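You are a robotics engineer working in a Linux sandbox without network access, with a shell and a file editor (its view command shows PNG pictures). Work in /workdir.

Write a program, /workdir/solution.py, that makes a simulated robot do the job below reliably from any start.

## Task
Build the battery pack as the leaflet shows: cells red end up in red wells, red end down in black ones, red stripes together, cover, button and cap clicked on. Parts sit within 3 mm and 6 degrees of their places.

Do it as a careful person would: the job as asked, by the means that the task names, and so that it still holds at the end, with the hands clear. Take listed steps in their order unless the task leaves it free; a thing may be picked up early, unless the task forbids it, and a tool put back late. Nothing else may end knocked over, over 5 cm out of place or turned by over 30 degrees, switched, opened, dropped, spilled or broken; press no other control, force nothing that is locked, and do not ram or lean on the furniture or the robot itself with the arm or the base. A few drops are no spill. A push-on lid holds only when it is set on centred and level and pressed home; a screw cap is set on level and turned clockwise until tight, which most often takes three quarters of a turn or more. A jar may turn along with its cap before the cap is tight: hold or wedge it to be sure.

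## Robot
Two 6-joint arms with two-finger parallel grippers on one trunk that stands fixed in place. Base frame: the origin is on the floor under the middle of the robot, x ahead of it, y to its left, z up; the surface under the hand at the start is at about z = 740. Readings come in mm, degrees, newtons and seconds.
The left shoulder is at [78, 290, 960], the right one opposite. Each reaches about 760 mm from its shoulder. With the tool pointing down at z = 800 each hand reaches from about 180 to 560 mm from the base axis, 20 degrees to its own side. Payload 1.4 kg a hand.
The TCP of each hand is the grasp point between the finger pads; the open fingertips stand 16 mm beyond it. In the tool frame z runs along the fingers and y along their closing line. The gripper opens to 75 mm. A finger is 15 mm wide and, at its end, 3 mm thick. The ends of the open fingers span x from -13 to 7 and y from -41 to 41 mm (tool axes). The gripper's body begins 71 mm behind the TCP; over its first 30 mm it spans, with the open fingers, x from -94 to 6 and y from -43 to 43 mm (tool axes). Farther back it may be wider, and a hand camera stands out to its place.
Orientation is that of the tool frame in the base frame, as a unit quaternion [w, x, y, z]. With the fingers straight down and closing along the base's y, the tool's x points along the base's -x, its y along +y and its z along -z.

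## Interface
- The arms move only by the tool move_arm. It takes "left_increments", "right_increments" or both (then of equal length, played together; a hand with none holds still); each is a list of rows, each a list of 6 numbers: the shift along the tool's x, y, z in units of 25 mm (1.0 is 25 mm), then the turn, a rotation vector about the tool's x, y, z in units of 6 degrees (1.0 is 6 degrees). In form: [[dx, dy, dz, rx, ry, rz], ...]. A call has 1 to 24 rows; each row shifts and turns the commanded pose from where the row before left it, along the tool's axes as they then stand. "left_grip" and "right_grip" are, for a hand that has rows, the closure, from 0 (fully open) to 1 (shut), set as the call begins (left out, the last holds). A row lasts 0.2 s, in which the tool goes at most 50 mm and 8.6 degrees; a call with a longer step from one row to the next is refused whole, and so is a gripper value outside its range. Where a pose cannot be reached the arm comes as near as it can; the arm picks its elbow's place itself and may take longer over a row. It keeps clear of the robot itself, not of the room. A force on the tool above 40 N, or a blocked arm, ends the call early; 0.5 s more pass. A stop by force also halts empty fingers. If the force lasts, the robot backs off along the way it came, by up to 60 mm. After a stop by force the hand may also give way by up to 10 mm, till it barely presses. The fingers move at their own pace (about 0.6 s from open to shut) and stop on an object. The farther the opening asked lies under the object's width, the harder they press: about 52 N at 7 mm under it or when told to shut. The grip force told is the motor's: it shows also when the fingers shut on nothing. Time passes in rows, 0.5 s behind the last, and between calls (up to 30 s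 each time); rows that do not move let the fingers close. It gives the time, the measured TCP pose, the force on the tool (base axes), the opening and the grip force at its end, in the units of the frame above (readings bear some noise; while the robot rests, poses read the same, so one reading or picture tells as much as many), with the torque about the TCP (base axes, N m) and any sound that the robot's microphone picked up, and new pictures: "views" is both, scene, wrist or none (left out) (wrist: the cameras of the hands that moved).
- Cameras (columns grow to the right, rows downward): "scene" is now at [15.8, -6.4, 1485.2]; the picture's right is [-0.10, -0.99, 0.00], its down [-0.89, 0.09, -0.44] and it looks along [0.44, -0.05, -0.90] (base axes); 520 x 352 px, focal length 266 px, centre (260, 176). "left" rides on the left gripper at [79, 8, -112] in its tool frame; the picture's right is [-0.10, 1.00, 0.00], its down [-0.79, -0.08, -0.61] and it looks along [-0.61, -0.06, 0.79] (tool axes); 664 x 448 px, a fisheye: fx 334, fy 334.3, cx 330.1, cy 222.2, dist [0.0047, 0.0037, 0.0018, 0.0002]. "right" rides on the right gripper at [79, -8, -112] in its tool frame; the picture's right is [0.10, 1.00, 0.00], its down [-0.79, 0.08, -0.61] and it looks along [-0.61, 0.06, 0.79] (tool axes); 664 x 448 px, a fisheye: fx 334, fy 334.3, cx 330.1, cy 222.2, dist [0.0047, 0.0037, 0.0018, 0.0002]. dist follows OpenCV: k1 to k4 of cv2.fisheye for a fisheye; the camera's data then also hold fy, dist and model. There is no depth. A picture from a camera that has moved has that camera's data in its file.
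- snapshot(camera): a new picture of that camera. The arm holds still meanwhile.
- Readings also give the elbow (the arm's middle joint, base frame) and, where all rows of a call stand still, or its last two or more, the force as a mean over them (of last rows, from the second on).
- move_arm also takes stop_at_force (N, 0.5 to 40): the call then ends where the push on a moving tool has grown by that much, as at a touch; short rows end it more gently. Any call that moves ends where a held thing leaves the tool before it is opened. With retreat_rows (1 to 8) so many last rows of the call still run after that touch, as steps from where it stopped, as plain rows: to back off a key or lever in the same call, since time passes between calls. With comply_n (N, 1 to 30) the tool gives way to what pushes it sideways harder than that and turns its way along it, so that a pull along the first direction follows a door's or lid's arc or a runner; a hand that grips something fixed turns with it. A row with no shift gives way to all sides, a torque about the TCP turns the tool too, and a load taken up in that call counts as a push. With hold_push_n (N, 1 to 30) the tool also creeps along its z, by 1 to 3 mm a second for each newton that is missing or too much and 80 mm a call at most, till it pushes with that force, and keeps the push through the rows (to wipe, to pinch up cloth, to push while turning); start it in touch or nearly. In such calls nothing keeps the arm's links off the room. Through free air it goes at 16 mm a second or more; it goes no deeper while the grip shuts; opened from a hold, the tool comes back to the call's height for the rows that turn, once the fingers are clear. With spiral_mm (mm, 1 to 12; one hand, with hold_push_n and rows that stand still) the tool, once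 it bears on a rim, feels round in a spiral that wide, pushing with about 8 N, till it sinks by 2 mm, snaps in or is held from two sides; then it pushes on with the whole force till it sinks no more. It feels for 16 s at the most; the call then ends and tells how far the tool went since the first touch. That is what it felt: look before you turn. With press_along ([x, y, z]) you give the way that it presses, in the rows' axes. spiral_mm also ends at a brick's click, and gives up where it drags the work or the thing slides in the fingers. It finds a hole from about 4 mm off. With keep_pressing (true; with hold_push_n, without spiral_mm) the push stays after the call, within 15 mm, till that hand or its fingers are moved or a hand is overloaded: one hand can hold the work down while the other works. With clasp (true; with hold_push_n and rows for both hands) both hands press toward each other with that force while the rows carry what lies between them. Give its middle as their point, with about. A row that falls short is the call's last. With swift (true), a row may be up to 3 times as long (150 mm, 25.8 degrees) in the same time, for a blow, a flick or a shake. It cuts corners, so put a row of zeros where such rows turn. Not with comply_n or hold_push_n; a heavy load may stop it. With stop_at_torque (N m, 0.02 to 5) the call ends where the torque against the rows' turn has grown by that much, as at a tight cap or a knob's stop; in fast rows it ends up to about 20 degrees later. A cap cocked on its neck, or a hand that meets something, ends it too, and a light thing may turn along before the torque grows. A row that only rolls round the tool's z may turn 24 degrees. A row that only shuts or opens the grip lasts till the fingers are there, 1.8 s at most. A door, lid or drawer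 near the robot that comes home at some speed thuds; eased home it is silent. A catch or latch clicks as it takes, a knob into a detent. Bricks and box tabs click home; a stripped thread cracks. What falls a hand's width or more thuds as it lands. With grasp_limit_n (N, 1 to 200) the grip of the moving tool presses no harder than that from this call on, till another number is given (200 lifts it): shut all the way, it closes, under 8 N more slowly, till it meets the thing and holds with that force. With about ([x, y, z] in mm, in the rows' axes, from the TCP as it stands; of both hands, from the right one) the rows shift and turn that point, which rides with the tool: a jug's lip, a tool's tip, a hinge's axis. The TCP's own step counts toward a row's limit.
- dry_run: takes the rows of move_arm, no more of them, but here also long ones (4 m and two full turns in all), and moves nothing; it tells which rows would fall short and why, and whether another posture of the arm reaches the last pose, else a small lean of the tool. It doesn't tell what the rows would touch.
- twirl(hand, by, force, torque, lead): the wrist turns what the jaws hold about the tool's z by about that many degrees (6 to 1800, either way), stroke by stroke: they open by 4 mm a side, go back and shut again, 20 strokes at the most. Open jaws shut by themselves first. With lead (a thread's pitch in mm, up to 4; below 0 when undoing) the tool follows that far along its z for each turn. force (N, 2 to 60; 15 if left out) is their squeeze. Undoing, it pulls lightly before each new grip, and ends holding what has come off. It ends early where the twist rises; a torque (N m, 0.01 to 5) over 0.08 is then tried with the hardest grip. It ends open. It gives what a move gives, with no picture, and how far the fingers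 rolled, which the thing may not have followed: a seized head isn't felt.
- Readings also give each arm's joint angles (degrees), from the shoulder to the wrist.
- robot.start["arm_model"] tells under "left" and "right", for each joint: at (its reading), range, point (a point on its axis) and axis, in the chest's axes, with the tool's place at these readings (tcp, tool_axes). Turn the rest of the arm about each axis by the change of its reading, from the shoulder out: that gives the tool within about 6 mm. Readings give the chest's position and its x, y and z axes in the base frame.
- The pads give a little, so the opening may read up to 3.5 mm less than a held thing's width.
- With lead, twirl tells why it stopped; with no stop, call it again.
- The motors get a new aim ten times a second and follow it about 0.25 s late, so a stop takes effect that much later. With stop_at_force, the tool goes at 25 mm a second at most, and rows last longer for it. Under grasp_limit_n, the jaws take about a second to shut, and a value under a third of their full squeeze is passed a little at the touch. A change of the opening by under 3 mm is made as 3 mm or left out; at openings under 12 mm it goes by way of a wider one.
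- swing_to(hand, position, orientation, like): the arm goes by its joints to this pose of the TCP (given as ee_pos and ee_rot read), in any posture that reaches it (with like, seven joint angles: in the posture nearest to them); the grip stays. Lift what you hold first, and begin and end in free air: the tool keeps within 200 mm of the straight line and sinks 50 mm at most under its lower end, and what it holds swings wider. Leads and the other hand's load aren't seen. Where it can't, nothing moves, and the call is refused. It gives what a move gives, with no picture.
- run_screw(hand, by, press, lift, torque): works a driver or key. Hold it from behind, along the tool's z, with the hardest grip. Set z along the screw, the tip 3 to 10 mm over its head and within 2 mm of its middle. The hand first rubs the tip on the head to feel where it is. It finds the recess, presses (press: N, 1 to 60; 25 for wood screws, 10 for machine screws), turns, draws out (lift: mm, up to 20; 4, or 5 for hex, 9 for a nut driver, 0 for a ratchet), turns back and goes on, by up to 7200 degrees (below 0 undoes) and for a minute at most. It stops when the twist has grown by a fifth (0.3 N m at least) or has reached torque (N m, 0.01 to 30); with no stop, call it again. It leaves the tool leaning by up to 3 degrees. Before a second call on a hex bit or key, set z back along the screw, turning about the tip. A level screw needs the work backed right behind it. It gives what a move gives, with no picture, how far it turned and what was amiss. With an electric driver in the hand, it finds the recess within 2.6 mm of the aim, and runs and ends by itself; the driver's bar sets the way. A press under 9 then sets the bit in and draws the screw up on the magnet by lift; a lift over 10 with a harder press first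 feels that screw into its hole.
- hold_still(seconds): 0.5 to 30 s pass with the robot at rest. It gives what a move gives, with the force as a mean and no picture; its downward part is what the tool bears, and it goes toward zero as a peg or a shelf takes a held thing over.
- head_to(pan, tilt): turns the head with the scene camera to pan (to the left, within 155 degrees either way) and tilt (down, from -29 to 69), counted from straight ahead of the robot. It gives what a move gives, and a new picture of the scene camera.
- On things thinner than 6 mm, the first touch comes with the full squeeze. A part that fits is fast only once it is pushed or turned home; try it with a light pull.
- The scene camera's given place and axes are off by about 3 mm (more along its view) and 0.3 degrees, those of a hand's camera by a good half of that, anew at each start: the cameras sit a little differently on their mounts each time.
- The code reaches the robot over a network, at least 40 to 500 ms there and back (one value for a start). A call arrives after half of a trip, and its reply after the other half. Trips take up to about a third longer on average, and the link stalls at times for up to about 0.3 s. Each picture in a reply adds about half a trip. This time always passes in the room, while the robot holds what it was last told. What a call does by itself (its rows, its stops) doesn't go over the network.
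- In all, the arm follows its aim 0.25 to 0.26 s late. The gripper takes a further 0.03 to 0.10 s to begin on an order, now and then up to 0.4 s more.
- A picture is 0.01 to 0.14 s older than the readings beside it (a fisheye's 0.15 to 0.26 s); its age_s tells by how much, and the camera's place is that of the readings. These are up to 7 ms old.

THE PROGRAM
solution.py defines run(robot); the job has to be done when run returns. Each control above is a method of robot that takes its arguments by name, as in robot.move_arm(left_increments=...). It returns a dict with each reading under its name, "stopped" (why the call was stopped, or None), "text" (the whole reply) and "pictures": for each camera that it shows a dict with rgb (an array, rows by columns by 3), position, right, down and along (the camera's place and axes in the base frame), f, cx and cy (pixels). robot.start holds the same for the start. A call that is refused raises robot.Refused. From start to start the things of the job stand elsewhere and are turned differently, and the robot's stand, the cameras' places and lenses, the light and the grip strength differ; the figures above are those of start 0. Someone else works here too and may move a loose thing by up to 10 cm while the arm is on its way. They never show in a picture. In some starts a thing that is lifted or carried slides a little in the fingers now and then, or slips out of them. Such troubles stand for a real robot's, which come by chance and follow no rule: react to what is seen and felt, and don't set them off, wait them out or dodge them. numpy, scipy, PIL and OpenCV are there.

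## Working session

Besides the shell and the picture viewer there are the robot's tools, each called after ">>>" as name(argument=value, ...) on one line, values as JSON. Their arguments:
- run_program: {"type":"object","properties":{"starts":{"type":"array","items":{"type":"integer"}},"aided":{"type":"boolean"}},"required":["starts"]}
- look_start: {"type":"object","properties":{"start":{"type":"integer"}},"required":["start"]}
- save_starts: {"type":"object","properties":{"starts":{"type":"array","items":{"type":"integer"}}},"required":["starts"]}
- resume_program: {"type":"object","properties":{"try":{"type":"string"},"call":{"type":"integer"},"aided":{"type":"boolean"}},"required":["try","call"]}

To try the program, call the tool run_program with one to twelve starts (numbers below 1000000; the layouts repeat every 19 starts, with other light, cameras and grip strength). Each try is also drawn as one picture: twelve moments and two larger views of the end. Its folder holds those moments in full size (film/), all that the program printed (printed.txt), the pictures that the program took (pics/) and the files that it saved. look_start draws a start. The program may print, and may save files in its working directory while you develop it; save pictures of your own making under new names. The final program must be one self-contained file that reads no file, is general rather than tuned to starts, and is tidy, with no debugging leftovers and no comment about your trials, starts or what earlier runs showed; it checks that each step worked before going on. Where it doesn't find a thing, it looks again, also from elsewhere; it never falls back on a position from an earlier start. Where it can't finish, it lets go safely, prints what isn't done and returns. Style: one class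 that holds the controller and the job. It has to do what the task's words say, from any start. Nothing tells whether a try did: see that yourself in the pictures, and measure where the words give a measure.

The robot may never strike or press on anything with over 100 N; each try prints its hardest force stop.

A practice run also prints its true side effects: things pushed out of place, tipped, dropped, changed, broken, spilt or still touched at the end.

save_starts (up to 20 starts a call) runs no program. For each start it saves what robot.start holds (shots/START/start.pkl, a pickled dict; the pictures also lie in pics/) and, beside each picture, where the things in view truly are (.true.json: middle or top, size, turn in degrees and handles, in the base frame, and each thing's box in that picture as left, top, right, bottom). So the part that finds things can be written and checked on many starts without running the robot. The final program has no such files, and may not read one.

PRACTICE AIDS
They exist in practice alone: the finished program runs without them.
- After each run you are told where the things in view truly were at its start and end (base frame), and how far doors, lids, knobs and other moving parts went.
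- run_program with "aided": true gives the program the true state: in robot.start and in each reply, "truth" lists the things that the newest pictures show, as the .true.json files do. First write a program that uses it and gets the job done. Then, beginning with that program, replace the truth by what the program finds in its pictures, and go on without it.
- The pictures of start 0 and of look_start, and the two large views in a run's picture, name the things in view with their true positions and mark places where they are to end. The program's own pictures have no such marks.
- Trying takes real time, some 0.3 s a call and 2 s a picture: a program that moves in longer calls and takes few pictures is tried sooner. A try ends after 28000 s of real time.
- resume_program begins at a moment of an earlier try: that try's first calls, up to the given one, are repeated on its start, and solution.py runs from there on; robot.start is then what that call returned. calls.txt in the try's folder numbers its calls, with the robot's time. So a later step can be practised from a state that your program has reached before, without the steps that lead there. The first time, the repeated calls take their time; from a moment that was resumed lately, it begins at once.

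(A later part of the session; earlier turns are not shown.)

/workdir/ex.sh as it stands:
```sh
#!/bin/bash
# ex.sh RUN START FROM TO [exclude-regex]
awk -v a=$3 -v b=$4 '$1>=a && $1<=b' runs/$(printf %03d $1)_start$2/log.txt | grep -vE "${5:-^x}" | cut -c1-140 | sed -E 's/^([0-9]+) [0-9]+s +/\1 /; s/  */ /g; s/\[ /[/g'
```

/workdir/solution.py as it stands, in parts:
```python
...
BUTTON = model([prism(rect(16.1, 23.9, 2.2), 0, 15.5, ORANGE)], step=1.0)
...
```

View /workdir/v/a.png

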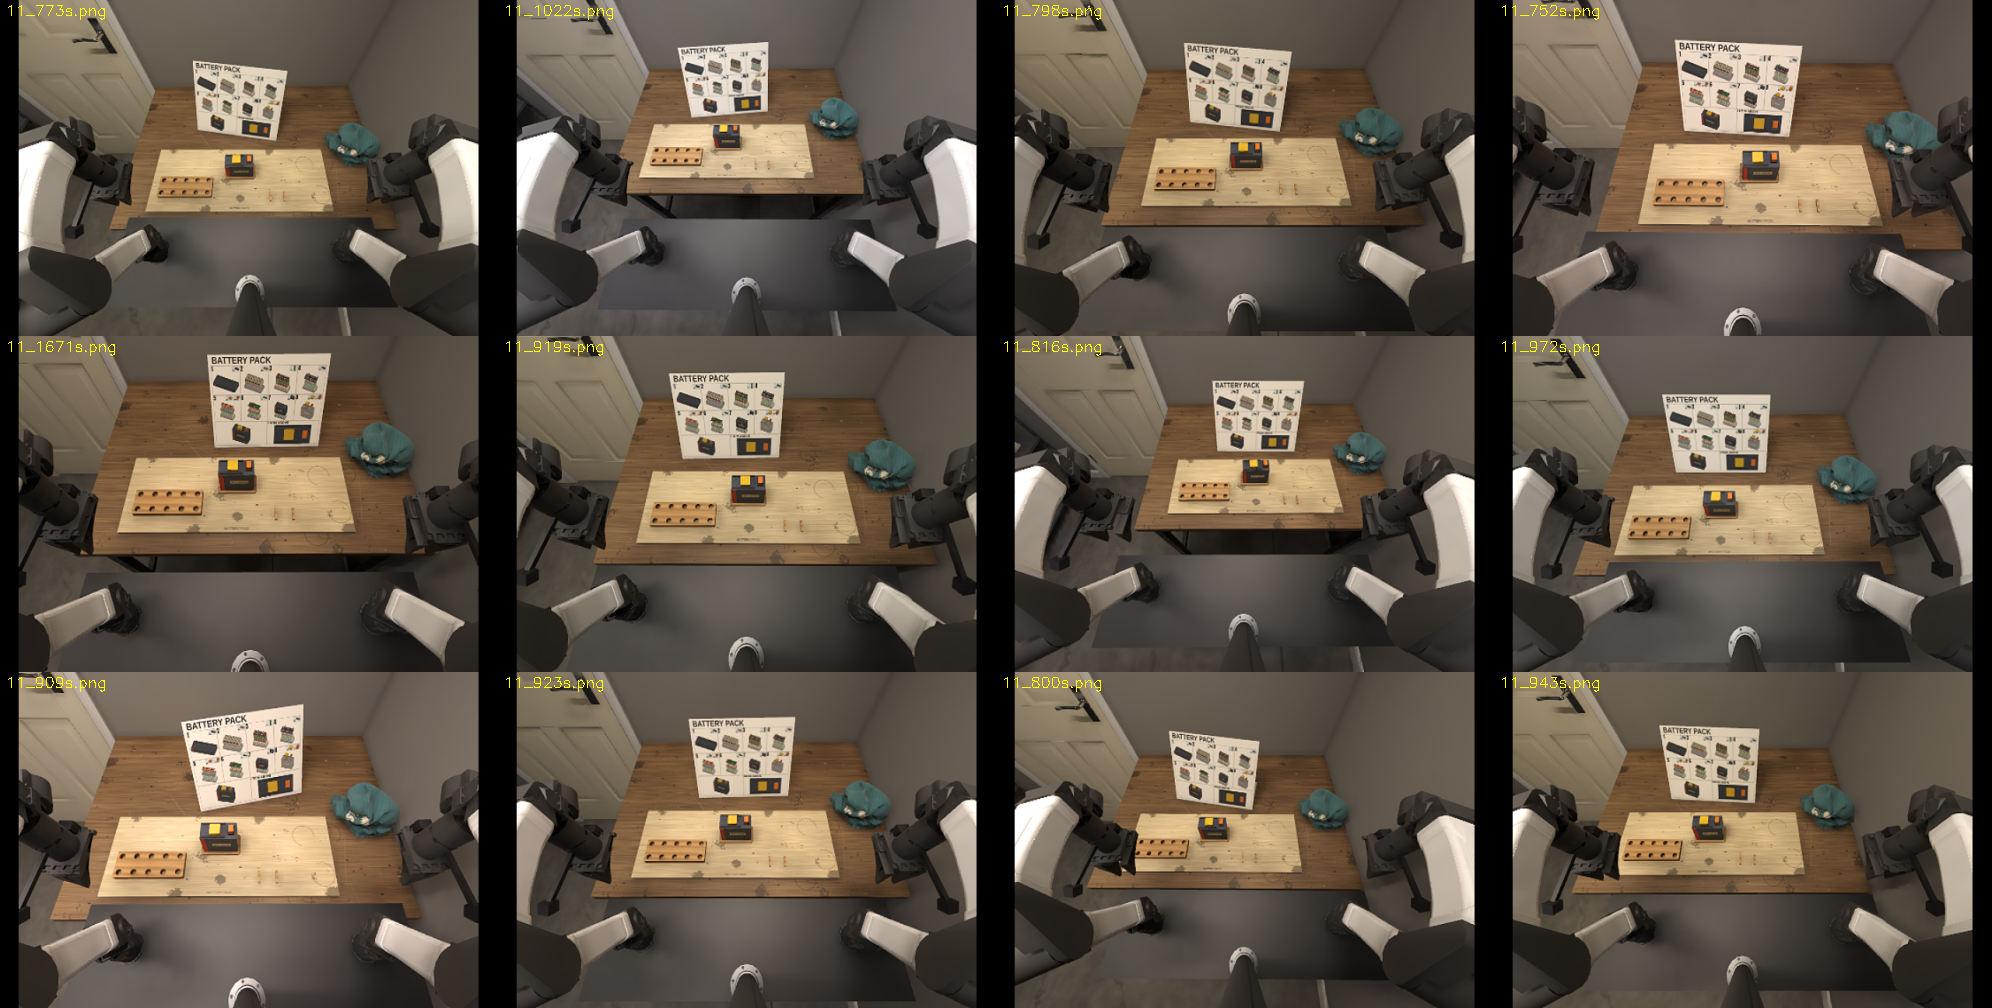

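```bash
cd /workdir && awk '$1>=283' runs/035_start138/log.txt | grep -E "SETB|TAKE|INSERT|sits|search|SET DOWN|== seat|TOP|ribs|SOUND|STOP|PRESS|lower" | cut -c1-125 | sed -E 's/pack \[.*//; s/  */ /g'
```

```text
284 834s SOUND snap
287 839s == seat 17 button
289 847s ribs 1.6
291 854s ribs 0.3
291 854s ribs 0.7
291 854s TOP [-0. 0. 1.]
291 854s TAKE button right grasp 35 w 16.1 skew 0 seats True cost 6.1 [433.5 77.7 -11.1]
296 866s INSERT 17
299 877s lower False height 4.1 off [-0.3 0.7]
301 885s lower True height 0.2 off [-0.6 0.5]
307 899s sits True [-0.4 0.3 0.2 0.3 -2.6 -0.1] 
307 899s PRESS ON
315 924s PRESS ON
323 949s SETBACK the button did not click
325 957s ribs 0.4
325 957s ribs 0.8
327 966s ribs 0.1
327 966s ribs 1.7
327 966s TOP [ 0. -0. -1.]
327 966s TAKE button right grasp 63 w 16.1 skew 0 seats False cost 27.4 [ 41.7 0.4 112.9]
333 981s SETBACK the jaws missed the button
336 993s search: missing [] cpu 3
340 1013s TOP [-0.1 -0.7 0.7]
340 1013s TAKE button right grasp 2 w 23.9 skew 0 seats True cost 9.6 [ 37.2 2.6 103.3]
341 1017s SETBACK the button is not where it was
344 1031s search: missing [] cpu 3
344 1031s SETB checked pack 18 -> 18
349 1055s TOP [-0. -0.5 0.8]
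349 1055s TAKE button left grasp 87 w 23.9 skew 0 seats True cost 9.2 [ 36.5 0.4 101. ]
354 1066s INSERT 17
357 1074s lower False height 4.8 off [-0.9 1.9]
359 1082s lower True height -1.2 off [0.4 0.3]
365 1095s sits True [ 0.2 0.7 -0.2 0.7 0.6 -1.2] 
365 1095s PRESS ON
373 1120s PRESS ON
381 1145s SETBACK the button did not click
383 1153s ribs 0.1
383 1153s ribs 0.7
385 1163s ribs 0.3
385 1163s ribs 0.8
385 1163s TOP [ 0. 0. -1.]
385 1163s TAKE button left grasp 46 w 16.1 skew 0 seats False cost 28.9 [ 40.3 0.5 112.4]
390 1178s SET DOWN [ -40.5 -117.5 12. ] [0. 1. 0.]
397 1198s ribs 4.9
397 1198s TOP [-0.3 -0.9 0. ]
397 1198s TAKE button left grasp 41 w 16.1 skew 0 seats True cost 6.8 [ -42.7 -120.8 12.1]
402 1212s INSERT 17
406 1225s lower False height 6.7 off [-0.8 0. ]
410 1237s lower False height 8.1 off [0.7 5.5]
414 1249s lower False height 7.6 off [0.8 0.6]
418 1261s lower False height 7.1 off [-1.4 0.2]
422 1273s lower False height 6.9 off [ 0.4 -0.5]
426 1284s lower False height 7.6 off [-0.5 1.2]
430 1296s lower False height 4.2 off [-1.2 -4. ]
434 1308s lower False height 5.1 off [5. 6.2]
436 1315s SETBACK the button does not go in
436 1315s SET DOWN [ -40.5 -117.5 12. ] [0. 1. 0.]
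444 1340s ribs 0.4
446 1350s ribs 0.8
448 1360s TOP [-0.4 -0.9 0. ]
448 1360s TAKE button left grasp 41 w 16.1 skew 0 seats True cost 12.8 [ -39.6 -118.9 11.5]
453 1372s INSERT 17
457 1385s lower False height 3.9 off [-0.1 -0.5]
461 1397s lower False height 4.9 off [0.8 3.9]
465 1408s lower False height 5.0 off [1.5 3.5]
469 1420s lower False height 4.2 off [-0.8 0.2]
473 1432s lower False height 4.2 off [ 0.8 -0.1]
477 1444s lower False height 5.7 off [0.2 5.5]
479 1452s lower False height 4.5 off [-1.1 2. ]
482 1458s lower False height 4.5 off [ 0.5 -0.8]
486 1470s lower False height 5.5 off [3.9 2.1]
488 1478s lower False height 4.4 off [0.4 2.2]
489 1479s SETBACK the button does not go in
489 1479s SET DOWN [ -40.5 -117.5 12. ] [0. 1. 0.]
495 1494s SETB checked pack 18 -> 18
497 1505s ribs 0.1
499 1514s ribs 0.3
501 1524s TOP [-0.4 -0.9 0. ]
501 1524s TAKE button right grasp 15 w 16.1 skew 0 seats False cost 16.6 [ -42.1 -120.5 11.4]
509 1546s SET DOWN [ 26.8 -120.2 0. ] [0. 0. 1.]
515 1565s ribs 7.1
515 1565s ribs 0.3
515 1565s TOP [-0. 0. 1.]
515 1565s TAKE button left grasp 16 w 16.1 skew 0 seats True cost 3.5 [ 25.9 -120. 0. ]
517 1574s SETBACK the button is not where it was
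519 1580s search: missing [] cpu 5
520 1589s ribs 7.1
520 1589s ribs 0.6
520 1589s TOP [-0. 0. 1.]
520 1589s TAKE button left grasp 16 w 16.1 skew 0 seats True cost 3.5 [ -68. -139.8 -0. ]
525 1602s INSERT 17
528 1611s lower False height 3.9 off [0.5 0.8]
530 1619s lower True height 0.5 off [0.1 0.2]
531 1623s SOUND snap
534 1627s == seat 18 cap
534 1627s TAKE cap right grasp 2 w 34 skew 0 seats True cost 3.2 [307. -32.1 -0.1]
540 1644s INSERT 18
544 1658s lower True height 0.9 off [0. 0.5]
545 1661s SOUND snap
```

```bash
cd /workdir && ./ex.sh 35 135 332 352
```

```text
332 look r 0.88/249 jump [0.4 0.1 0.5] 
332 refit BUTTON 0.89/132/0.97 [0.9 0.6 0.2 0.8 -0.5 -0. ] 
333 glide miss [-1. -0.2 -1.6] F [-1 -1 0]
333 look r 0.86/229 jump [0. -0.4 -0.1] 
333 refit BUTTON 0.87/118/0.97 [-0. -0.1 0.2 -0. 0. -0. ] 
334 glide miss [-0.3 -0.1 -0.7] F [-2 -1 2]
335 jaws 0.0 -> 14.7, 55 N
336 glide miss [1.2 -0.2 -0.2] F [-1 1 -2]
336 look r 0.88/267 jump [-0. 0.2 -0.2] held 0.83 [-1. 0.1 -0.7 -0.1 -0.2 0.2]
336 INSERT 17
337 look r 0.79/326 jump [0.5 -1.3 -0.3] held 0.71 [-1.1 0.1 -0.7 -0. -0.5 0.1]
337 refit COVER 0.79/697/0.96 [0. 0.1 0. -0. -0. 0.4] 
338 glide miss [-0.8 1.2 1. ] F [-1 0 -1]
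338 look r 0.80/271 jump [-0.2 0.4 0.3] held 0.74 [-1. 0.1 -0.8 -0. -0.5 0.1]
338 refit COVER 0.81/679/0.96 [0. 0.1 0. 0. -0. 0.1] 
339 glide miss [2.1 -0.6 6.4] F [0 0 3]
339 look r 0.84/274 jump [-1.5 1.6 0.1] held 0.70 [-1.7 0.2 -0.1 -0.1 -0.1 0.3]
339 lower False height 3.5 off [-1.2 1.8]
340 push 4 N moved [-1.6 -0.6 -2.6 -0.1 0.4 0.2] F [2 1 4]
341 glide miss [1. 1.2 4.3] F [0 0 2]
341 look r 0.82/261 jump [0.8 -0.6 -0.1] held 0.76 [-1.4 0.2 -0.6 -0.2 -0.1 0.2]
341 lower True height 1.4 off [-0.5 1.3]
342 push 15 N moved [0. -0.1 -0. -0.1 0.1 0.1] F [-3 -1 2]
343 push 24 N moved [-1.3 1.3 -0.7 -0.1 0.4 0.1] F [-1 -2 3]
344 STOPPED move_arm stopped in row 11 (right hand): the arm was blocked (hand on something outside); the commanded pose is now the mea
345 push 30 N moved [2.1 -1.1 1.5 0.1 -0.4 -0.1] F [0 1 0]
347 jaws 24.1 -> 24.6, 0 N
348 glide miss [-0.2 -0.2 1. ] F [2 1 0]
348 look r 0.89/286 jump [0.3 -1.1 -0.3] 
348 refit COVER 0.85/655/0.97 [-0.1 0.1 0.1 -0. -0. 0.1] 
348 refit BUTTON 0.82/108/0.94 [0.5 0.4 0.9 -0. -0.8 -0.5] 
348 sits True [0.4 0.3 0.9 -0. -0.8 -0.6] pack [nan nan nan nan nan nan nan nan nan nan nan nan nan nan nan nan nan 97.]
348 PRESS ON
350 look l 0.80/377 jump [2.3 0.2 1.4] 
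351 glide miss [1.9 -0.3 1.3] F [1 0 0]
351 look l 0.80/308 jump [-0.2 -0. -0.2] 
352 glide miss [3. -0.9 5.5] F [1 0 1]
```

```bash
cd /workdir && ./ex.sh 35 138 397 424; python - <<'EOF'
exec(open('/workdir/solution.py').read().split('# ======== development')[0])
np.set_printoptions(suppress=True,precision=2)
for k in (41,35,16,15,87,63,46): print(k, BUTTON.grasps[k].held[:3], BUTTON.grasps[k].cost)
EOF
sed -n 92,152p src/h_plan.py
```

```text
397 look l 0.90/236 jump [1.1 1.1 -0. ] 
397 refit BUTTON 0.92/130/1.00 [-0. -0.1 -0.7 0. -0.2 1. ] 
397 ribs 4.9
397 TOP [-0.3 -0.9 0. ]
397 TAKE button left grasp 41 w 16.1 skew 0 seats True cost 6.8 [-42.7 -120.8 12.1]
398 look l 0.81/284 jump [0.5 0.3 0.6] 
398 refit BUTTON 0.64/90/0.56 [-0.1 -0.3 0.9 -0.9 0.4 -0.7] 
399 glide miss [-0.7 -0.8 0.6] F [1 -2 -1]
399 look l 0.87/221 jump [-1.4 -1.2 -0.1] 
399 refit BUTTON 0.62/69/0.99 [0.2 0.3 0.4 0. 0. -0.2] 
400 glide miss [-1.4 0.8 -1.9] F [0 0 1]
401 jaws 0.0 -> 14.9, 57 N
402 glide miss [0.3 0.2 0.1] F [0 0 1]
402 look l 0.82/244 jump [0.3 0.4 -0.5] held 0.61 [-0.2 0.7 -2.7 -2.8 -7.7 0.1] SLID
402 INSERT 17
404 look l 0.81/315 jump [-1.2 -1.3 -0.4] held 0.65 [-0.7 0.7 -2.6 -2.7 -8.1 -0.2]
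404 refit COVER 0.79/638/0.98 [0.1 0. -0. -0. -0.1 0.1] 
405 glide miss [-1.4 1.1 -1.7] F [-1 0 0]
405 look l 0.81/296 jump [0. -0.2 -0. ] held 0.78 [-0.1 0.7 -3.1 -2.8 -7. -0. ]
405 refit COVER 0.78/607/0.98 [0.1 0. 0. -0. -0. 0.1] 
406 glide miss [1.8 -0.5 9.2] F [-2 0 3]
406 look l 0.74/291 jump [-2.2 1.2 0. ] held 0.83 [-0.3 0.6 -2.9 -2.7 -7.4 -0.1]
406 lower False height 6.7 off [-0.8 0. ]
407 push 4 N moved [-2.7 1.1 -1.6 1. 2.9 -0.7] F [-1 0 2]
408 glide miss [-1.5 0.9 0.6] F [-1 -1 -2]
409 glide miss [1.1 0.1 2.2] F [-1 -1 0]
409 look l 0.82/321 jump [1.8 -0.5 0.1] held 0.87 [-0.5 0.7 -2.8 -2.7 -7.7 -0.2]
409 refit COVER 0.78/633/0.98 [0. -0. 0.1 -0. -0.1 0.2] 
410 glide miss [4.4 -2.1 9.7] F [-1 0 3]
410 look l 0.77/309 jump [0.8 1.4 1. ] held 0.78 [-0.6 0.8 -2.7 -2.6 -7.8 -0.3]
410 lower False height 8.1 off [0.7 5.5]
411 push 4 N moved [-3.2 1.3 0.9 0.8 1.4 -0. ] F [-1 0 3]
412 glide miss [-0.5 0.7 0.1] F [0 0 -2]
413 glide miss [0.7 -0.8 2.5] F [0 -1 0]
413 look l 0.84/298 jump [-0.3 -1.5 -1. ] held 0.86 [-0.7 0.7 -2.7 -2.7 -8. -0.2]
413 refit COVER 0.79/617/0.97 [-0.1 -0. 0.1 -0.1 -0.1 -0.2] 
414 glide miss [2.4 -0.8 10.1] F [-3 1 4]
414 look l 0.79/310 jump [-3.2 -0. -0.1] held 0.80 [-0.6 0.8 -2.8 -2.7 -8. -0.1]
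414 lower False height 7.6 off [0.8 0.6]
415 push 4 N moved [-4.6 2.7 -2.3 1.2 2.8 -0.5] F [-2 0 2]
416 glide miss [-2. 1. -3.8] F [1 0 -1]
417 glide miss [-0.3 -0.6 -0.4] F [0 0 1]
417 look l 0.78/295 jump [2.4 -0.6 -0. ] held 0.67 [-0.5 0.8 -2.9 -2.6 -7.6 -0.2]
417 refit COVER 0.76/629/0.98 [0. -0. 0.1 -0. -0.1 -0. ] 
418 glide miss [2.2 -0.9 9.5] F [-1 1 4]
418 look l 0.76/297 jump [-1.8 1.1 -0. ] held 0.79 [-0.6 0.7 -2.7 -2.7 -7.8 -0.1]
418 lower False height 7.1 off [-1.4 0.2]
419 push 4 N moved [-3. 1. -1.7 0.2 3.2 -0.6] F [0 -1 3]
420 glide miss [-2.3 -0.7 0.3] F [2 -1 -2]
421 glide miss [1.2 -0.5 2.9] F [-1 0 0]
421 look l 0.78/327 jump [2.7 -0.5 0. ] held 0.87 [-0.6 0.7 -2.8 -2.7 -7.9 -0.2]
421 refit COVER 0.78/639/0.98 [0. 0. 0.1 -0.1 -0.1 0. ] 
422 glide miss [1.6 -0.2 9.1] F [-2 2 4]
422 look l 0.78/301 jump [-1.5 0.7 0.3] held 0.77 [-0.3 0.7 -2.9 -2.7 -7.2 -0.1]
422 lower False height 6.9 off [0.4 -0.5]
423 push 4 N moved [-1.9 2.1 -2. 0.9 1.9 -0.5] F [-1 1 5]
424 glide miss [-2.1 2.5 -2.9] F [0 0 -1]
41 [[-0.    1.   -0.    0.  ]
 [ 0.5   0.   -0.87 20.03]
 [-0.87 -0.   -0.5  14.67]] 2.0
35 [[-0.    1.   -0.    0.  ]
 [ 0.82  0.   -0.57 15.55]
 [-0.57 -0.   -0.82 22.31]] 2.111111111111111
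16 [[-0.   -1.    0.   -0.  ]
 [-0.87  0.    0.5  -6.97]
 [-0.5   0.   -0.87 23.58]] 1.0
15 [[-0.    1.    0.   -0.  ]
 [ 0.71  0.    0.71 -9.62]
 [ 0.71  0.   -0.71 21.12]] 2.25
87 [[ 0.57  0.   -0.82 14.91]
 [ 0.   -1.    0.    0.  ]
 [-0.82 -0.   -0.57 19.05]] 2.111111111111111
63 [[ -0.     1.     0.    -0.  ]
 [ -0.57  -0.     0.82 -18.81]
 [  0.82   0.     0.57  -3.65]] 2.111111111111111
46 [[ 0.   -1.   -0.    0.  ]
 [ 0.57  0.   -0.82 18.81]
 [ 0.82  0.    0.57 -3.65]] 2.111111111111111


def describe(part, name, symmetry, grasps, usual=(), odd=(), tipping=(), lookalikes=()):
    """Adds what the finder and the planner know of a part.

    It rests upright, in the usual other ways, or in odd ones; let go in a tipping pose, it falls upright.
    The lookalikes are the poses, in its own frame, in which it may be mistaken to lie.
    """
    part.name, part.grasps, part.turns = name, grasps, turn("z", np.arange(symmetry) * 360 / symmetry)
    part.rests, part.odd_rests, part.tipping = [np.eye(4), *usual], list(odd), list(tipping)
    part.lookalikes = [np.eye(4), *lookalikes]
    part.skews = SKEWS[:1 + 4 * any(grasp.width < THIN for grasp in grasps)]


FLIPPED, REVERSED = turn("x", 180), turn("z", 180)
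SIDES, ENDS = turn("x", np.array([90, -90])), turn("y", np.array([90, -90]))
describe(CRADLE, "cradle", 2, [g for x in (0, -21.5, 21.5) for g in pinches(shift(x, 0, 19.5), 48, 5, cost=abs(x) / 40)]
         + well_pinches() + all_ways(shift(z=12.3), (112, 48, 24.6), 6), odd=(FLIPPED, SIDES[0], ENDS[0]),
         lookalikes=shift(np.array([-PITCH, PITCH])))
describe(CELL, "cell", 24,
         [g for end in (shift(z=59.5), shift(z=5.5) @ FLIPPED) for g in pinches(end, 18, 5.5, range(0, 31, 15))]
         + [g for end in (shift(z=57), shift(z=8) @ FLIPPED) for g in pinches(end, 18, 4.5, (45, 55))]
         + pinches(shift(z=32.5) @ ENDS[0], 18, 4.5, (-30, -15, 0, 15, 30), 1)
         + pinches(shift(z=32.5) @ SIDES[0], 65, 4.5, (0,), 3), usual=(FLIPPED, SIDES[0]),
         lookalikes=[shift(z=65) @ FLIPPED])
describe(CARRIER, "contact carrier", 1, [g for x in (0, 22) for g in pinches(shift(x, 0, 6.5), 47.6, 4, cost=x / 40)]
         + [g for x, y in PINS for s in (1, -1) for a in range(0, 180, 30)
            for g in pinches(shift(x, s * y, 20.5) @ turn("z", a), 5.2, 5, (-30, 0, 30), 5)]
         + all_round(shift(z=5.3), 112, 47.6, 10.7, 4.5), odd=(FLIPPED, *SIDES, *ENDS), lookalikes=[REVERSED])
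for bar, bar_name, on_end in ((NARROW_BAR, "narrow bus bar", 95.7), (WIDE_BAR, "wide bus bar", 135)):
    describe(bar, bar_name, 2, pinches(shift(z=8), 1.2, 4.5) + edge_pinches(*np.ptp(bar.corners, axis=0)[:2], 0.6, 12)
             + edge_pinches(*np.ptp(bar.corners, axis=0)[1::-1], 0.6, 12, turn("z", 90)),
             odd=(turn("x", 147), turn("y", on_end)),
             tipping=[turn(axis, angle) for axis in "xy" for angle in (35, 50, 62)],
             lookalikes=[turn("z", 90)] * (bar is WIDE_BAR))
describe(CIRCUIT, "circuit board", 1,
         [g for a in (0, 90) for g in pinches(shift(-11, 0, 11.5) @ turn("z", a), 25.3, 5.5)]
         + edge_pinches(111.8, 48.9, 1.2, 12), odd=(FLIPPED, turn("y", 164)),
         tipping=turn("y", np.array([-70, -55, 55, 70])), lookalikes=[REVERSED])
describe(COVER, "cover", 1,
         [g for x in (0, -25, 25) for g in pinches(shift(x, 0, 68), 57, 10, cost=abs(x) / 40, gap=18)]
         + all_round(shift(z=40.5), 120, 57, 81, 13) + lying_cover_grasps(), usual=SIDES, odd=(FLIPPED, *ENDS),
         lookalikes=[REVERSED, shift(z=81) @ FLIPPED])
describe(BUTTON, "button", 2, pinches(shift(z=11.5), 23.9, 4) + pinches(shift(z=11.5) @ turn("z", 90), 16.1, 4)
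         + all_ways(shift(z=7.7), (16.1, 23.9, 15.5), 4), odd=(SIDES[0], ENDS[0]))
describe(CAP, "cap", 4, pinches(shift(z=9), 34, 3.7) + all_ways(shift(z=6.3), (34, 34, 12.7), 4), odd=(SIDES[0],))


def seat(part, base, x=0.0, y=0.0, z=0.0, rise=15.0, drop=0.0, aside=0.0, press=None, flipped=False,
         tolerance=(2.5, 2.5, 4.5)):
    """A part's place in the pack and what it sits on.

    The seat's mouth lies `rise` above that place, and the part is let go `drop` above it. It comes down to the
    mouth `aside` along the pack, clear of the posts. A part that clicks on is pressed at the point `press`.
    The tolerance (sideways, in height, in angle) is how far off it may seem in a picture and yet sit.
    """
    return Record(part=part, base=base, place=shift(x, y, z + 65 * flipped) @ turn("x", 180 * flipped), rise=rise,
                  drop=drop, aside=aside, press=press, tolerance=tolerance)


TRAY_SEAT = seat(TRAY, None)
```

```bash
cd /workdir && SC=2 python rv.py 35_138 403r 406r 414r 418r 457r 469r && echo ok
```

```text
Traceback (most recent call last):
  File "/workdir/rv.py", line 26, in <module>
    n=int(a.rstrip('r')); v,things=get(d,L,n); hand=v.blockers[:3]; held=v.blockers[3:]; v.blockers=hand
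                                   ~~~^^^^^^^
  File "/workdir/rv.py", line 18, in get
    l=L[n]; v=l['view']; files=[f for f in sorted(glob.glob(d+'/pics/*.png'),key=lambda f:int(f.split('/')[-1].split('_')[0])) if 'scene' not in f and '/000_' not in f]; k=sorted(L).index(n)
      ~^^^
KeyError: 403
```

View /workdir/v/a.png

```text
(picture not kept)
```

```bash
cd /workdir && cat rv.py | sed -n 20,40p; python rv.py 35_138 289r 291r 397r 406r 414r 457r && echo ok
```

```text
    for f in files[k:]+files[:k][::-1]:
        rgb=np.array(Image.open(f).convert('RGB'))
        if v.rgb is None or int(rgb[::7,::7].sum())==v.rgb: v.rgb=rgb; return Record(**vars(v)),l['things']
if __name__=='__main__':
    d,L=looks(sys.argv[1]); ims=[]; sc=float(_os.environ.get('SC',2.2)); size=(int(_os.environ.get('W',620)),int(_os.environ.get('H',500)))
    for a in sys.argv[2:]:
        n=int(a.rstrip('r')); v,things=get(d,L,n); hand=v.blockers[:3]; held=v.blockers[3:]; v.blockers=hand
        parts=held+[t for t in things if hasattr(t.model,'name') or t.model is TRAY]
        tool=hand[2].pose; at=apply(tool,(0,0,float(_os.environ.get('Z',35))))
        ims.append(overlay(v,[] if a.endswith('r') else parts,[t for t in things if t not in parts],sc=sc,size=size if sc>1 else None,at=at,lab=a))
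    tile(ims,min(len(ims),int(_os.environ.get('C',3))))
ok
```

View /workdir/v/a.png

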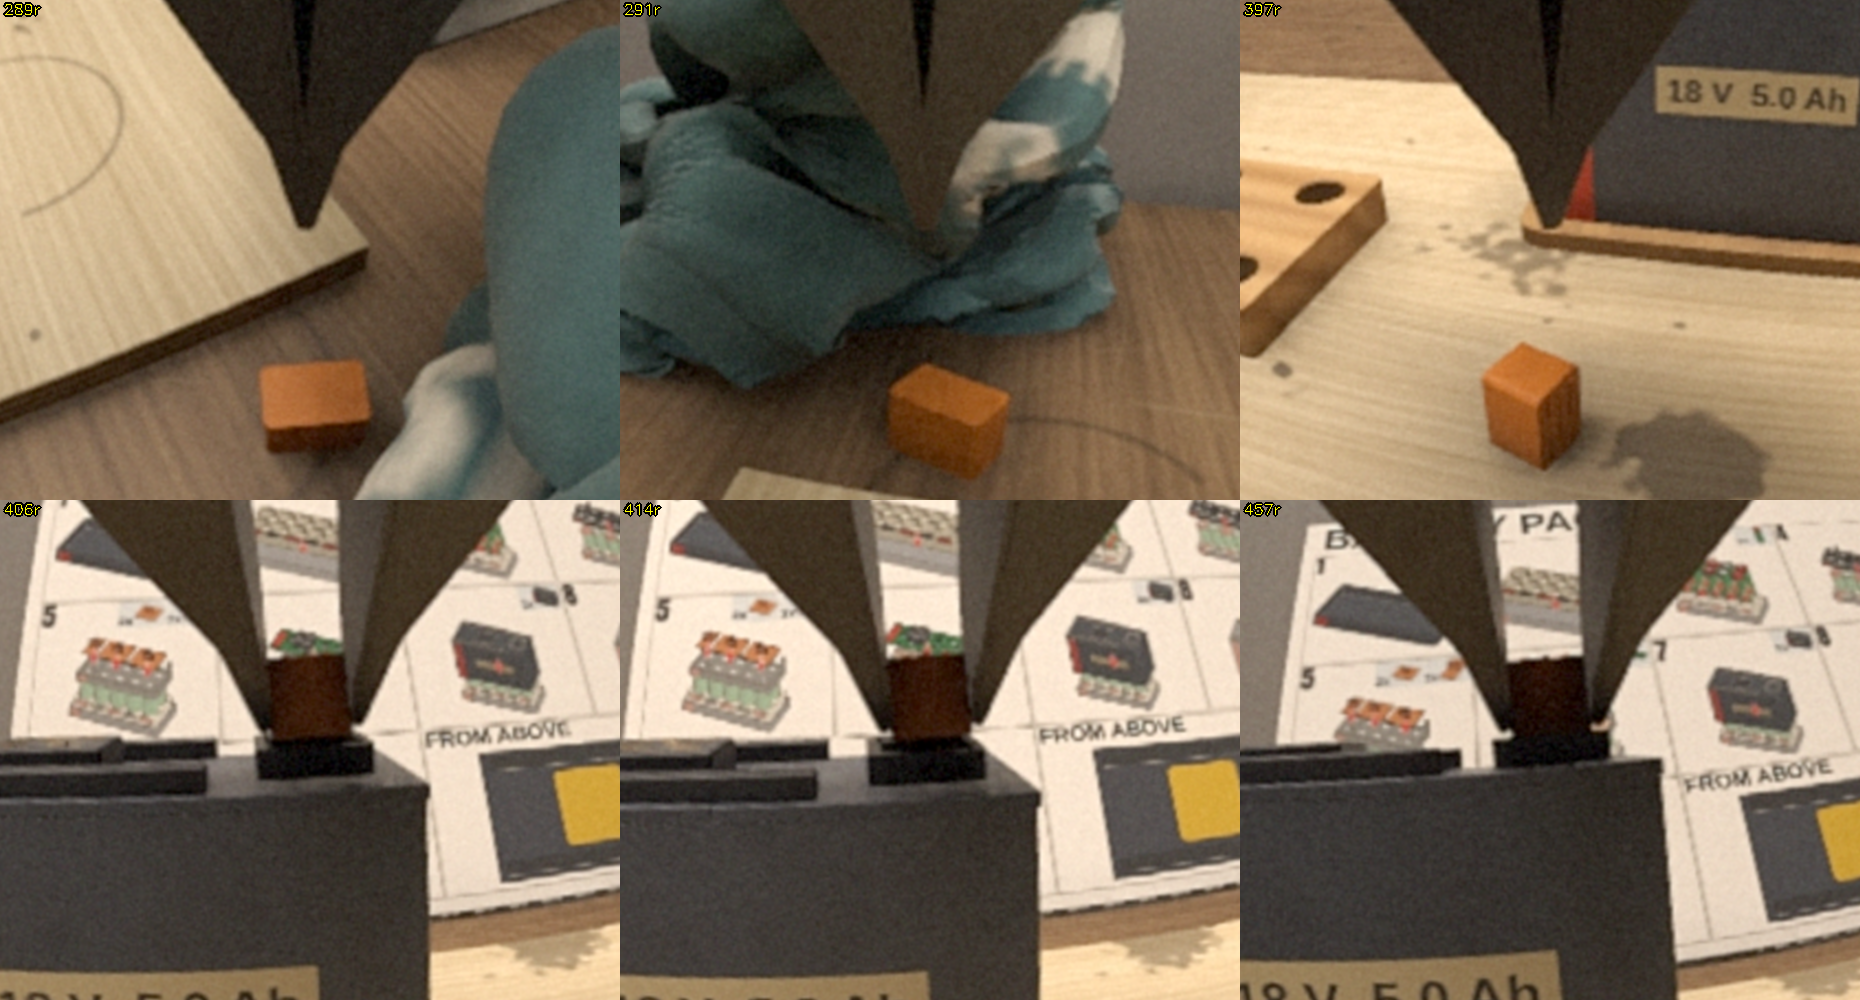

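```bash
cd /workdir && sed -n 164,348p src/h_plan.py
```

```text
# ---------------------------------------------------------------- choosing hands, grasps and stops

STOP_COST, TIP_COST = 7.0, 25.0
SNUG = 8.0  # how far the jaws open beyond a part where room is scarce
LIFT, HOVER = 25.0, 14.0  # how far a part is lifted from its rest, and held over the mouth of its seat


def free_spots(bench, things, radius, count=12):
    """Well spread places on the board with most room round them."""
    half = np.divide(BOARD_SIZE, 2) - 0.75 * radius - 8
    grid = np.stack(np.meshgrid(np.arange(-half[0], half[0], 12), np.arange(-half[1], half[1], 12)), -1).reshape(-1, 2)
    points = apply(bench, np.c_[grid + BOARD_MIDDLE, np.zeros(len(grid))])
    others = [t for t in things if t.model not in FLOORS]
    room = distance_to(points + 10 * UP, others, radius + 60) - radius
    room -= np.maximum(0, abs(points[:, 1]) - 250) / 4 + abs(points[:, 0] - 370) / 30
    spots = []
    while len(spots) < count and room.max() > -0.3 * radius - 5:
        spots.append(points[room.argmax()])
        room[length(points - spots[-1]) < 60] = -np.inf
    return spots


def resting_places(shape, spots):
    """The ways to set a part down at some spots, how unwelcome each is, and whether the part tips upright there."""
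    places, costs, tips = [], [], []
    for k, rest in enumerate(shape.rests + shape.odd_rests + shape.tipping):
        corners = apply(rest, shape.corners)
        low, size = corners.min(0), np.ptp(corners, axis=0)
        upright = abs(rest[2, 2]) > 0.99
        cost = 0.5 * size[2] / size[:2].min() + 2 * (k >= len(shape.rests)) + 6 * (shape is CELL and not upright)
        for yaw in range(0, 360 // len(shape.turns) if upright else 360, 20):
            places += [pose(spot) @ turn("z", yaw) @ pose(-low - size * (0.5, 0.5, 0)) @ rest for spot in spots]
            costs += [cost] * len(spots)
            tips += [k >= len(shape.rests + shape.odd_rests)] * len(spots)
    return np.reshape(places, (-1, 4, 4)), np.array(costs), np.array(tips, bool)


def posture_cost(hand, calibration, tools, opening, rise):
    """How awkward it is to come to tool poses in a straight line, and to rise from them; infinite out of reach."""
    stages = np.stack([tools, tools @ shift(z=-BACK_OFF), pose(np.multiply.outer(rise, UP)) @ tools])
    q = joints_for(hand, inv(shoulder_error(hand, calibration)) @ stages) - calibration[6:12]
    left, room = range_left(q).min(0), np.full(len(tools), -np.inf)
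    fine, openings = left > 3, np.broadcast_to(opening, len(tools))
    room[fine] = body_room(hand, readings_for(hand, calibration, stages[:, fine]), openings[fine]).min(0)
    stretched = 12 * np.exp((27 - q[..., 2].min(0)) / 5)
    cost = 3 * np.exp(-left / 5) + stretched + ((q[0, :, 4] - 90) / 45) ** 2 + (q[0, :, 5] / 110) ** 2
    return np.where(room > -5, cost + 8 * np.exp(-room.clip(-5) / 6), np.inf)


def crowding_cost(tools, opening, things, least):
    """How near the open hand comes to things on its straight way to tool poses; infinite where it would touch."""
    floor = [t for t in things if t.model in FLOORS]
    stages, cloud = tools[:, None] @ shift(z=-np.array([0, 15, BACK_OFF])), hand_cloud(opening)
    room = clearance(stages, cloud, [t for t in things if t.model not in (*FLOORS, TRUNK)], 14).min(1)
    floor_room = clearance(tools, cloud, floor, 14)
    blind = clearance(tools, SIGHT_LINE, [t for t in things if t.model is TRUNK], 14) < 0
    cost = 8 * np.exp(-(room - least) / 3) + 2 * np.exp(-floor_room / 2) + 4 * blind
    return np.where((room > least) & (floor_room > 0), cost, np.inf)


def barred_cost(hand, tools, barred):
    """Tool poses near those that have failed are shunned."""
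    return 6.0 * sum(1.0 * (length(twist_between(tools, tool) / [15, 15, 15, 12, 12, 12]) < 1)
                     for name, tool in barred if name == hand and len(tools)) ** 2


def askew(tools, skew):
    """Tool poses turned about the upright line through the fingertips."""
    tips = tools @ shift(z=TIP - 3)
    return moved(tips, np.multiply.outer(skew, np.eye(6)[5])) @ shift(z=3 - TIP)


def stages(grasp, rest, skew=0):
    """The tool's poses at a resting part, with the jaws open and with them shut."""
    rocks = rest[2, :3] @ grasp.up > 0.7
    return askew(rest @ np.array([grasp.met, grasp.rocked] if rocks else [grasp.held] * 2), skew)


def plan_moves(part, goal, things, bench, calibrations, barred, lift=LIFT, cramped=False):
    """The cheapest chain of moves that brings a loose part to its seat, or None.

    Each move names a hand, a grasp and the part's pose as it is taken and as it is let go; between two moves the
    part rests on the board. Costs for each place (0 the start, 1 the seat, then the stops), way round, hand and
    grasp are spread by value iteration, and the room at a place is only checked once a chain uses it. barred lists
    tool poses that have failed. A cramped part is taken with as little room as the fingers have at a seat.
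    """
    shape, grasps = part.model, part.model.grasps
    held, met, up, own, openings = (np.array([getattr(g, name) for g in grasps])
                                    for name in ("held", "met", "up", "cost", "opening"))
    thin = np.array([g.width < THIN and g.met is g.held for g in grasps])
    turns, skews = np.tile(shape.turns, (len(shape.skews), 1, 1)), shape.skews.repeat(len(shape.turns))
    stops, stop_costs, tips = resting_places(shape, free_spots(bench, things, np.hypot(*shape.high[:2])))
    start = part.pose @ turn("z", (shape is CELL) * heading(part.pose[2]))
    places = np.vstack([[start, goal.pose], stops])
    rises = np.r_[lift, goal.rise + HOVER, np.full(len(stops), LIFT)]
    costs = np.full((len(places), len(turns), 2, len(grasps)), np.inf)
    outline = np.array([[apply(T, hand_cloud(g.opening)[OUTLINE, :3]) for g, T in zip(grasps, some)]
                        for some in (held, met)])
    checked = np.zeros((len(places), len(grasps)), bool)

    def tools_at(place, way, grasp):
        rests = places[place] @ turns[way]
        rocks = ((rests[:, 2, :3] * up[grasp]).sum(-1) > 0.7) & (place != 1)
        return askew(rests @ np.where(rocks[:, None, None], met[grasp], held[grasp]), skews[way])

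    def weigh(some):
        ups = (places[some, None] @ turns)[..., 2, :]
        heights = np.einsum("ptc,kgnc->kptgn", ups[..., :3], outline) - hand_cloud(0)[OUTLINE, 3]
        lowest = heights.min(-1).max(0) + ups[..., 3:]
        place, way, grasp = np.nonzero((lowest > bench[2, 3] - BOARD_HEIGHT * (some < 2)[:, None, None])
                                       & ((skews == 0)[:, None] | (some == 0)[:, None, None] & thin))
        tools = tools_at(some[place], way, grasp)
        for h, hand in enumerate(HANDS):
            cost = posture_cost(hand, calibrations[hand], tools, openings[grasp], rises[some[place]])
            cost += own[grasp] / 2 + abs(skews[way]) / 8 + barred_cost(hand, tools, barred)
            costs[some[place], way, h, grasp] = cost

    def leeway(place, grasp):
        snug = place == 1 or place == 0 and cramped and grasp.met is grasp.held
        return (grasp.width + SNUG, -1.5) if snug else (grasp.opening, 1.5)

    def check(place, grasp):
        ways, checked[place, grasp] = np.flatnonzero(np.isfinite(costs[place, :, :, grasp]).any(1)), True
        if len(ways):
            tools = tools_at(place, ways, grasp)
            opening, least = leeway(place, grasps[grasp])
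            poses = tools @ inv(held[grasp]) if place == 0 else places[place]
            room = clearance(poses, part_cloud(shape, np.eye(4)), [t for t in things if t.model not in FLOORS])
            touches = room < (10 if place > 1 else np.where(skews[ways] == 0, -np.inf, 3))
            crowding = crowding_cost(tools, opening, things, least)
            if place == 0 and least < 0:
                crowding += crowding_cost(tools, grasps[grasp].width, things, least)
            costs[place, ways, :, grasp] += np.where(touches, np.inf, crowding)[:, None]

    def cheapest():
        best, chains = costs.min(1), []
        to_go = np.r_[np.inf, 0, np.where(tips & (start[2, 2] < 0.3), TIP_COST + stop_costs, np.inf)]
        for _ in range(4):
            holding = best + to_go[:, None, None]
            taking = (best + holding.min(0)).reshape(len(places), -1)
            chains.append((holding.argmin(0), taking.argmin(1), taking[0].min()))
            to_go = np.r_[np.inf, np.inf, np.where(tips, np.inf, taking[2:].min(1) + STOP_COST + stop_costs)]
        count = int(np.argmin([total for _, _, total in chains]))
        place, chain = 0, []
        for target, choice, _ in chains[count::-1]:
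            h, grasp = divmod(choice[place], len(grasps))
            chain.append((place, target[h, grasp], h, grasp))
            place = target[h, grasp]
        return chain, chains[count][2]

    weigh(np.arange(2))
    with_stops = False
    while True:
        chain, total = cheapest()
        fresh = {(place, grasp) for *ends, _, grasp in chain for place in ends if not checked[place, grasp]}
        if np.isfinite(total) and fresh:
            for entry in fresh:
                check(*entry)
        elif total > STOP_COST + 3 and len(stops) and not with_stops:
            with_stops = True
            for some in np.array_split(np.arange(2, len(places)), 1 + costs.size // 30000):
                weigh(some)
        else:
            break
    moves = []
    for first, last, h, grasp in chain if np.isfinite(total) else ():
        taken, left = costs[[first, last], :, h, grasp].argmin(1)
        moves.append(Record(hand=HANDS[h], grasp=grasps[grasp], seats=last == 1, cost=total, skew=skews[taken],
                            opening=leeway(first, grasps[grasp])[0], lift=rises[first],
                            taken=places[first] @ turns[taken], left=places[last] @ turns[left]))
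    return moves or None


def plan_touch(point, things, calibrations, barred):
    """The hand, its tool's pose and the cost of bringing the shut fingertips down on a point."""
    yaw, lean, slant = (a.ravel() for a in np.meshgrid(np.arange(0, 360, 30), (0, 15, 30, 45), (0, -20, 20)))
    tools = pose(point) @ turn("z", yaw) @ turn("x", slant) @ turn("y", -lean) @ POINTING_DOWN @ shift(3) @ FRONT_CORNER
    costs = ((lean - 15) / 20) ** 2 + (slant / 15) ** 2 + crowding_cost(tools, 0, things, 1.5)
    costs = costs + [posture_cost(hand, calibrations[hand], tools, 0, np.full(len(tools), LIFT))
                     + barred_cost(hand, tools, barred) for hand in HANDS]
    h, k = np.unravel_index(costs.argmin(), costs.shape)
    return Record(hand=HANDS[h], tool=tools[k], cost=costs[h, k])
```

```bash
cd /workdir && grep -n "def ribbing" -A24 src/f_find.py; for d in runs/02[69]_* runs/031_* runs/035_*; do echo -n "$(basename $d | sed 's/_start/_/') L$(( $(basename $d | sed 's/.*start//') % 19 )): "; awk '/== seat 17/{f=1} f&&/ribs/{printf "%s ",$NF} f&&/TOP/{sub(/.*TOP/,""); gsub(/ +/," "); printf "%s", $0; exit}' $d/log.txt; grep -c "button did not click" $d/log.txt; done | sort -t L -k2 -n
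```

```text
305:def ribbing(button, view, others):
306-    """How strongly ribs show on the button's top, in percent of its brightness; nan unless seen across them."""
307-    face, across = button.pose @ shift(z=BUTTON.high[2]), np.arange(-7, 7.1, 0.25)
308-    points, eye = apply(face, np.stack(np.meshgrid(across, np.arange(-8.0, 9), 0), -1)[:, :, 0]), view.pose[:3, 3]
309-    hidden = cast([button, *others, *view.blockers], eye, unit(points[::4].reshape(-1, 3) - eye)).thing != 0
310-    hidden = np.pad(hidden.reshape(-1, len(across)).any(0), 5, constant_values=True)
311-    clear = np.convolve(hidden, np.ones(11), "valid") == 0
312-    pixels, toward = project(view, points), unit(apply(inv(face), eye))
313-    if toward[2] < 0.35 or abs(toward[0]) < 0.55 or clear.sum() < 26 or not in_picture(view, pixels).all():
314-        return np.nan
315-    profile = np.log(sample(view.rgb[..., :2].sum(-1, np.float32), pixels) + 20).mean(0)
316-    phase = 2 * np.pi * across / RIB_PITCH
317-    terms = np.c_[np.sin(phase), np.cos(phase), np.vander(across, clear.sum() // 11)]
318-    return 100 * length(np.linalg.lstsq(terms[clear], profile[clear], rcond=None)[0][:2])
319-
320-
029_95 L0: 5.1 1.4  [0. 0. 1.]0
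031_114 L0: 5.3 0.4  [0. 0. 1.]0
026_58 L1: 0.1  [-0. 0. 1.]0
029_96 L1: 0
031_115 L1: 0.5  [-0. 0. 1.]0
035_134 L1: 0.8  [-0. 0. 1.]0
026_59 L2: 3.9 0.2  [-0. 0. 1.]0
029_97 L2: 3.5 0.1  [-0. 0. 1.]0
035_135 L2: 3.4 0.2  [-0. 0. 1.]0
026_60 L3: 5.3  [ 0. -0. 1.]0
031_117 L3: 10.3  [-0. 0. 1.]0
035_136 L3:  [-0. -0. 1.]0
029_99 L4: 4.0  [ 0. -0. 1.]0
035_137 L4: 11.3 0.5  [-0. -0. 1.]0
026_62 L5: 0.5 0.2 0.4  [-0. 0. 1.]1
031_119 L5: 0.2 0.2 0.2  [-0. 0. 1.]3
035_138 L5: 1.6 0.3 0.7  [-0. 0. 1.]2
026_63 L6: 9.3 0.2  [0. 0. 1.]0
031_120 L6: 6.2 0.5  [ 0. -0. 1.]0
029_102 L7: 3.1 0.3 7.5 0.5  [-0. 0. 1.]0
035_140 L7: 5.7 0.2  [-0. 0. 1.]0
026_65 L8: 0.0 2.2  [ 0.5 -0.9 -0. ]0
031_122 L8:  [-0. 0. 1.]0
026_66 L9: 5.5 0.6  [-0. 0. 1.]0
029_104 L9: 7.3 0.9  [-0. 0. 1.]0
035_142 L9: 4.7 0.3  [ 0. -0. 1.]0
029_105 L10: 0.6 0.4  [-0. 0. 1.]0
031_124 L10: 0
035_143 L10: 0.4 7.9 1.0  [0. 0. 1.]0
026_68 L11: 5.2 0.4  [-0. -0. 1.]0
031_125 L11: 4.7 0.2  [-0. -0. 1.]0
029_107 L12: 8.4 0.7  [-0. 0. 1.]0
035_145 L12: 6.7 0.7  [-0. 0. 1.]0
026_70 L13: 3.8 0.5  [0. 0. 1.]0
031_127 L13: 3.1 0.2 9.1 0.5  [-0. 0. 1.]0
035_146 L13: 8.1 0.6  [-0. 0. 1.]0
026_71 L14: 0
029_109 L14: 8.4 0.4  [ 0. -0. 1.]0
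031_128 L14: 6.7 0.3  [-0. -0. 1.]1
026_72 L15: 2.0 0.2 9.3 0.5  [-0. 0. 1.]0
031_129 L15: 7.2 0.2  [-0. 0. 1.]0
029_111 L16: 5.5 0.3  [-0. 0. 1.]0
035_149 L16: 11.2 0.3  [0. 0. 1.]0
029_112 L17: 11.0 0.3  [-0. 0. 1.]0
031_131 L17: 8.5 0.5  [-0. 0. 1.]0
026_75 L18: 11.9 0.5  [-0. 0. 1.]0
029_113 L18: 8.0 0.3  [-0. 0. 1.]0
035_151 L18: 4.5 0.7  [-0. -0. 1.]0
```

```bash
cd /workdir && sed -n 1,19p rv.py; cat t18.py
```

```text
# viewing a run's looks: rv.py RUN n[:model][,scale] ...
from lib import *
exec(open('/workdir/dev/log.py').read())
from PIL import Image
def stream(f):
    out=[]
    with open(f,'rb') as h:
        while True:
            try: out.append(_U(h).load())
            except EOFError: return out
def rundir(r): return glob.glob(f'/workdir/runs/{r}*' if '_' not in r else f'/workdir/runs/{r.split("_")[0].zfill(3)}_start{r.split("_")[1]}')[0]
def state(r,k): return _U(open(rundir(r)+'/state%d.pkl'%k,'rb')).load()
def looks(r):
    d=rundir(r); L={}
    for l in stream(d+'/looks.pkl'): L[l['n']]=l
    return d,L
def get(d,L,n):
    l=L[n]; v=l['view']; files=[f for f in sorted(glob.glob(d+'/pics/*.png'),key=lambda f:int(f.split('/')[-1].split('_')[0])) if 'scene' not in f and '/000_' not in f]; k=sorted(L).index(n)
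    if isinstance(v.rgb,np.ndarray): return Record(**vars(v)),l['things']
from rv import *
ims=[]
for a in sys.argv[1:]:
    r,n,name=a.split(':'); d,L=looks(r); v,things=get(d,L,int(n)); t=[t for t in things if getattr(t.model,'name','').startswith(name)][0]
    o=[u for u in things if u is not t]; f=fit_things([t],[v],o,UNMODELLED)
    print(a,'presence %.2f support %.2f/%d'%(presence(t,v,o),f.support,f.count),'dist %.0f'%length(v.pose[:3,3]-t.pose[:3,3]),'gain',v.gain.round(2).tolist())
    corners=project(v,apply(t.pose,t.model.corners)); ticks=np.linspace(corners.min(0),corners.max(0),30).T; px=np.stack(np.meshgrid(*ticks),-1).reshape(-1,2); px=px[in_picture(v,px)]
    hit=cast([t,*o,*v.blockers],v.pose[:3,3],rays_through(v,px)); beh=cast([*o,*v.blockers],v.pose[:3,3],rays_through(v,px)); seen=smoothed(v,.6)[tuple(px.round().astype(int).T[::-1])]
    for c in np.unique(hit.colour[hit.thing==0].round(),axis=0):
        k=(hit.thing==0)&(hit.colour.round()==c).all(1)
        if k.sum()>30: print('    ',k.sum(),'model',c,tone(c),'seen',np.median(seen[k],0),tone(np.median(seen[k],0)),'behind',tone(np.median(beh.colour[k],0)))
    ims+=[overlay(v,[t],o,sc=3,size=(330,300),lab=a)]
tile(ims,min(5,len(ims)))
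```

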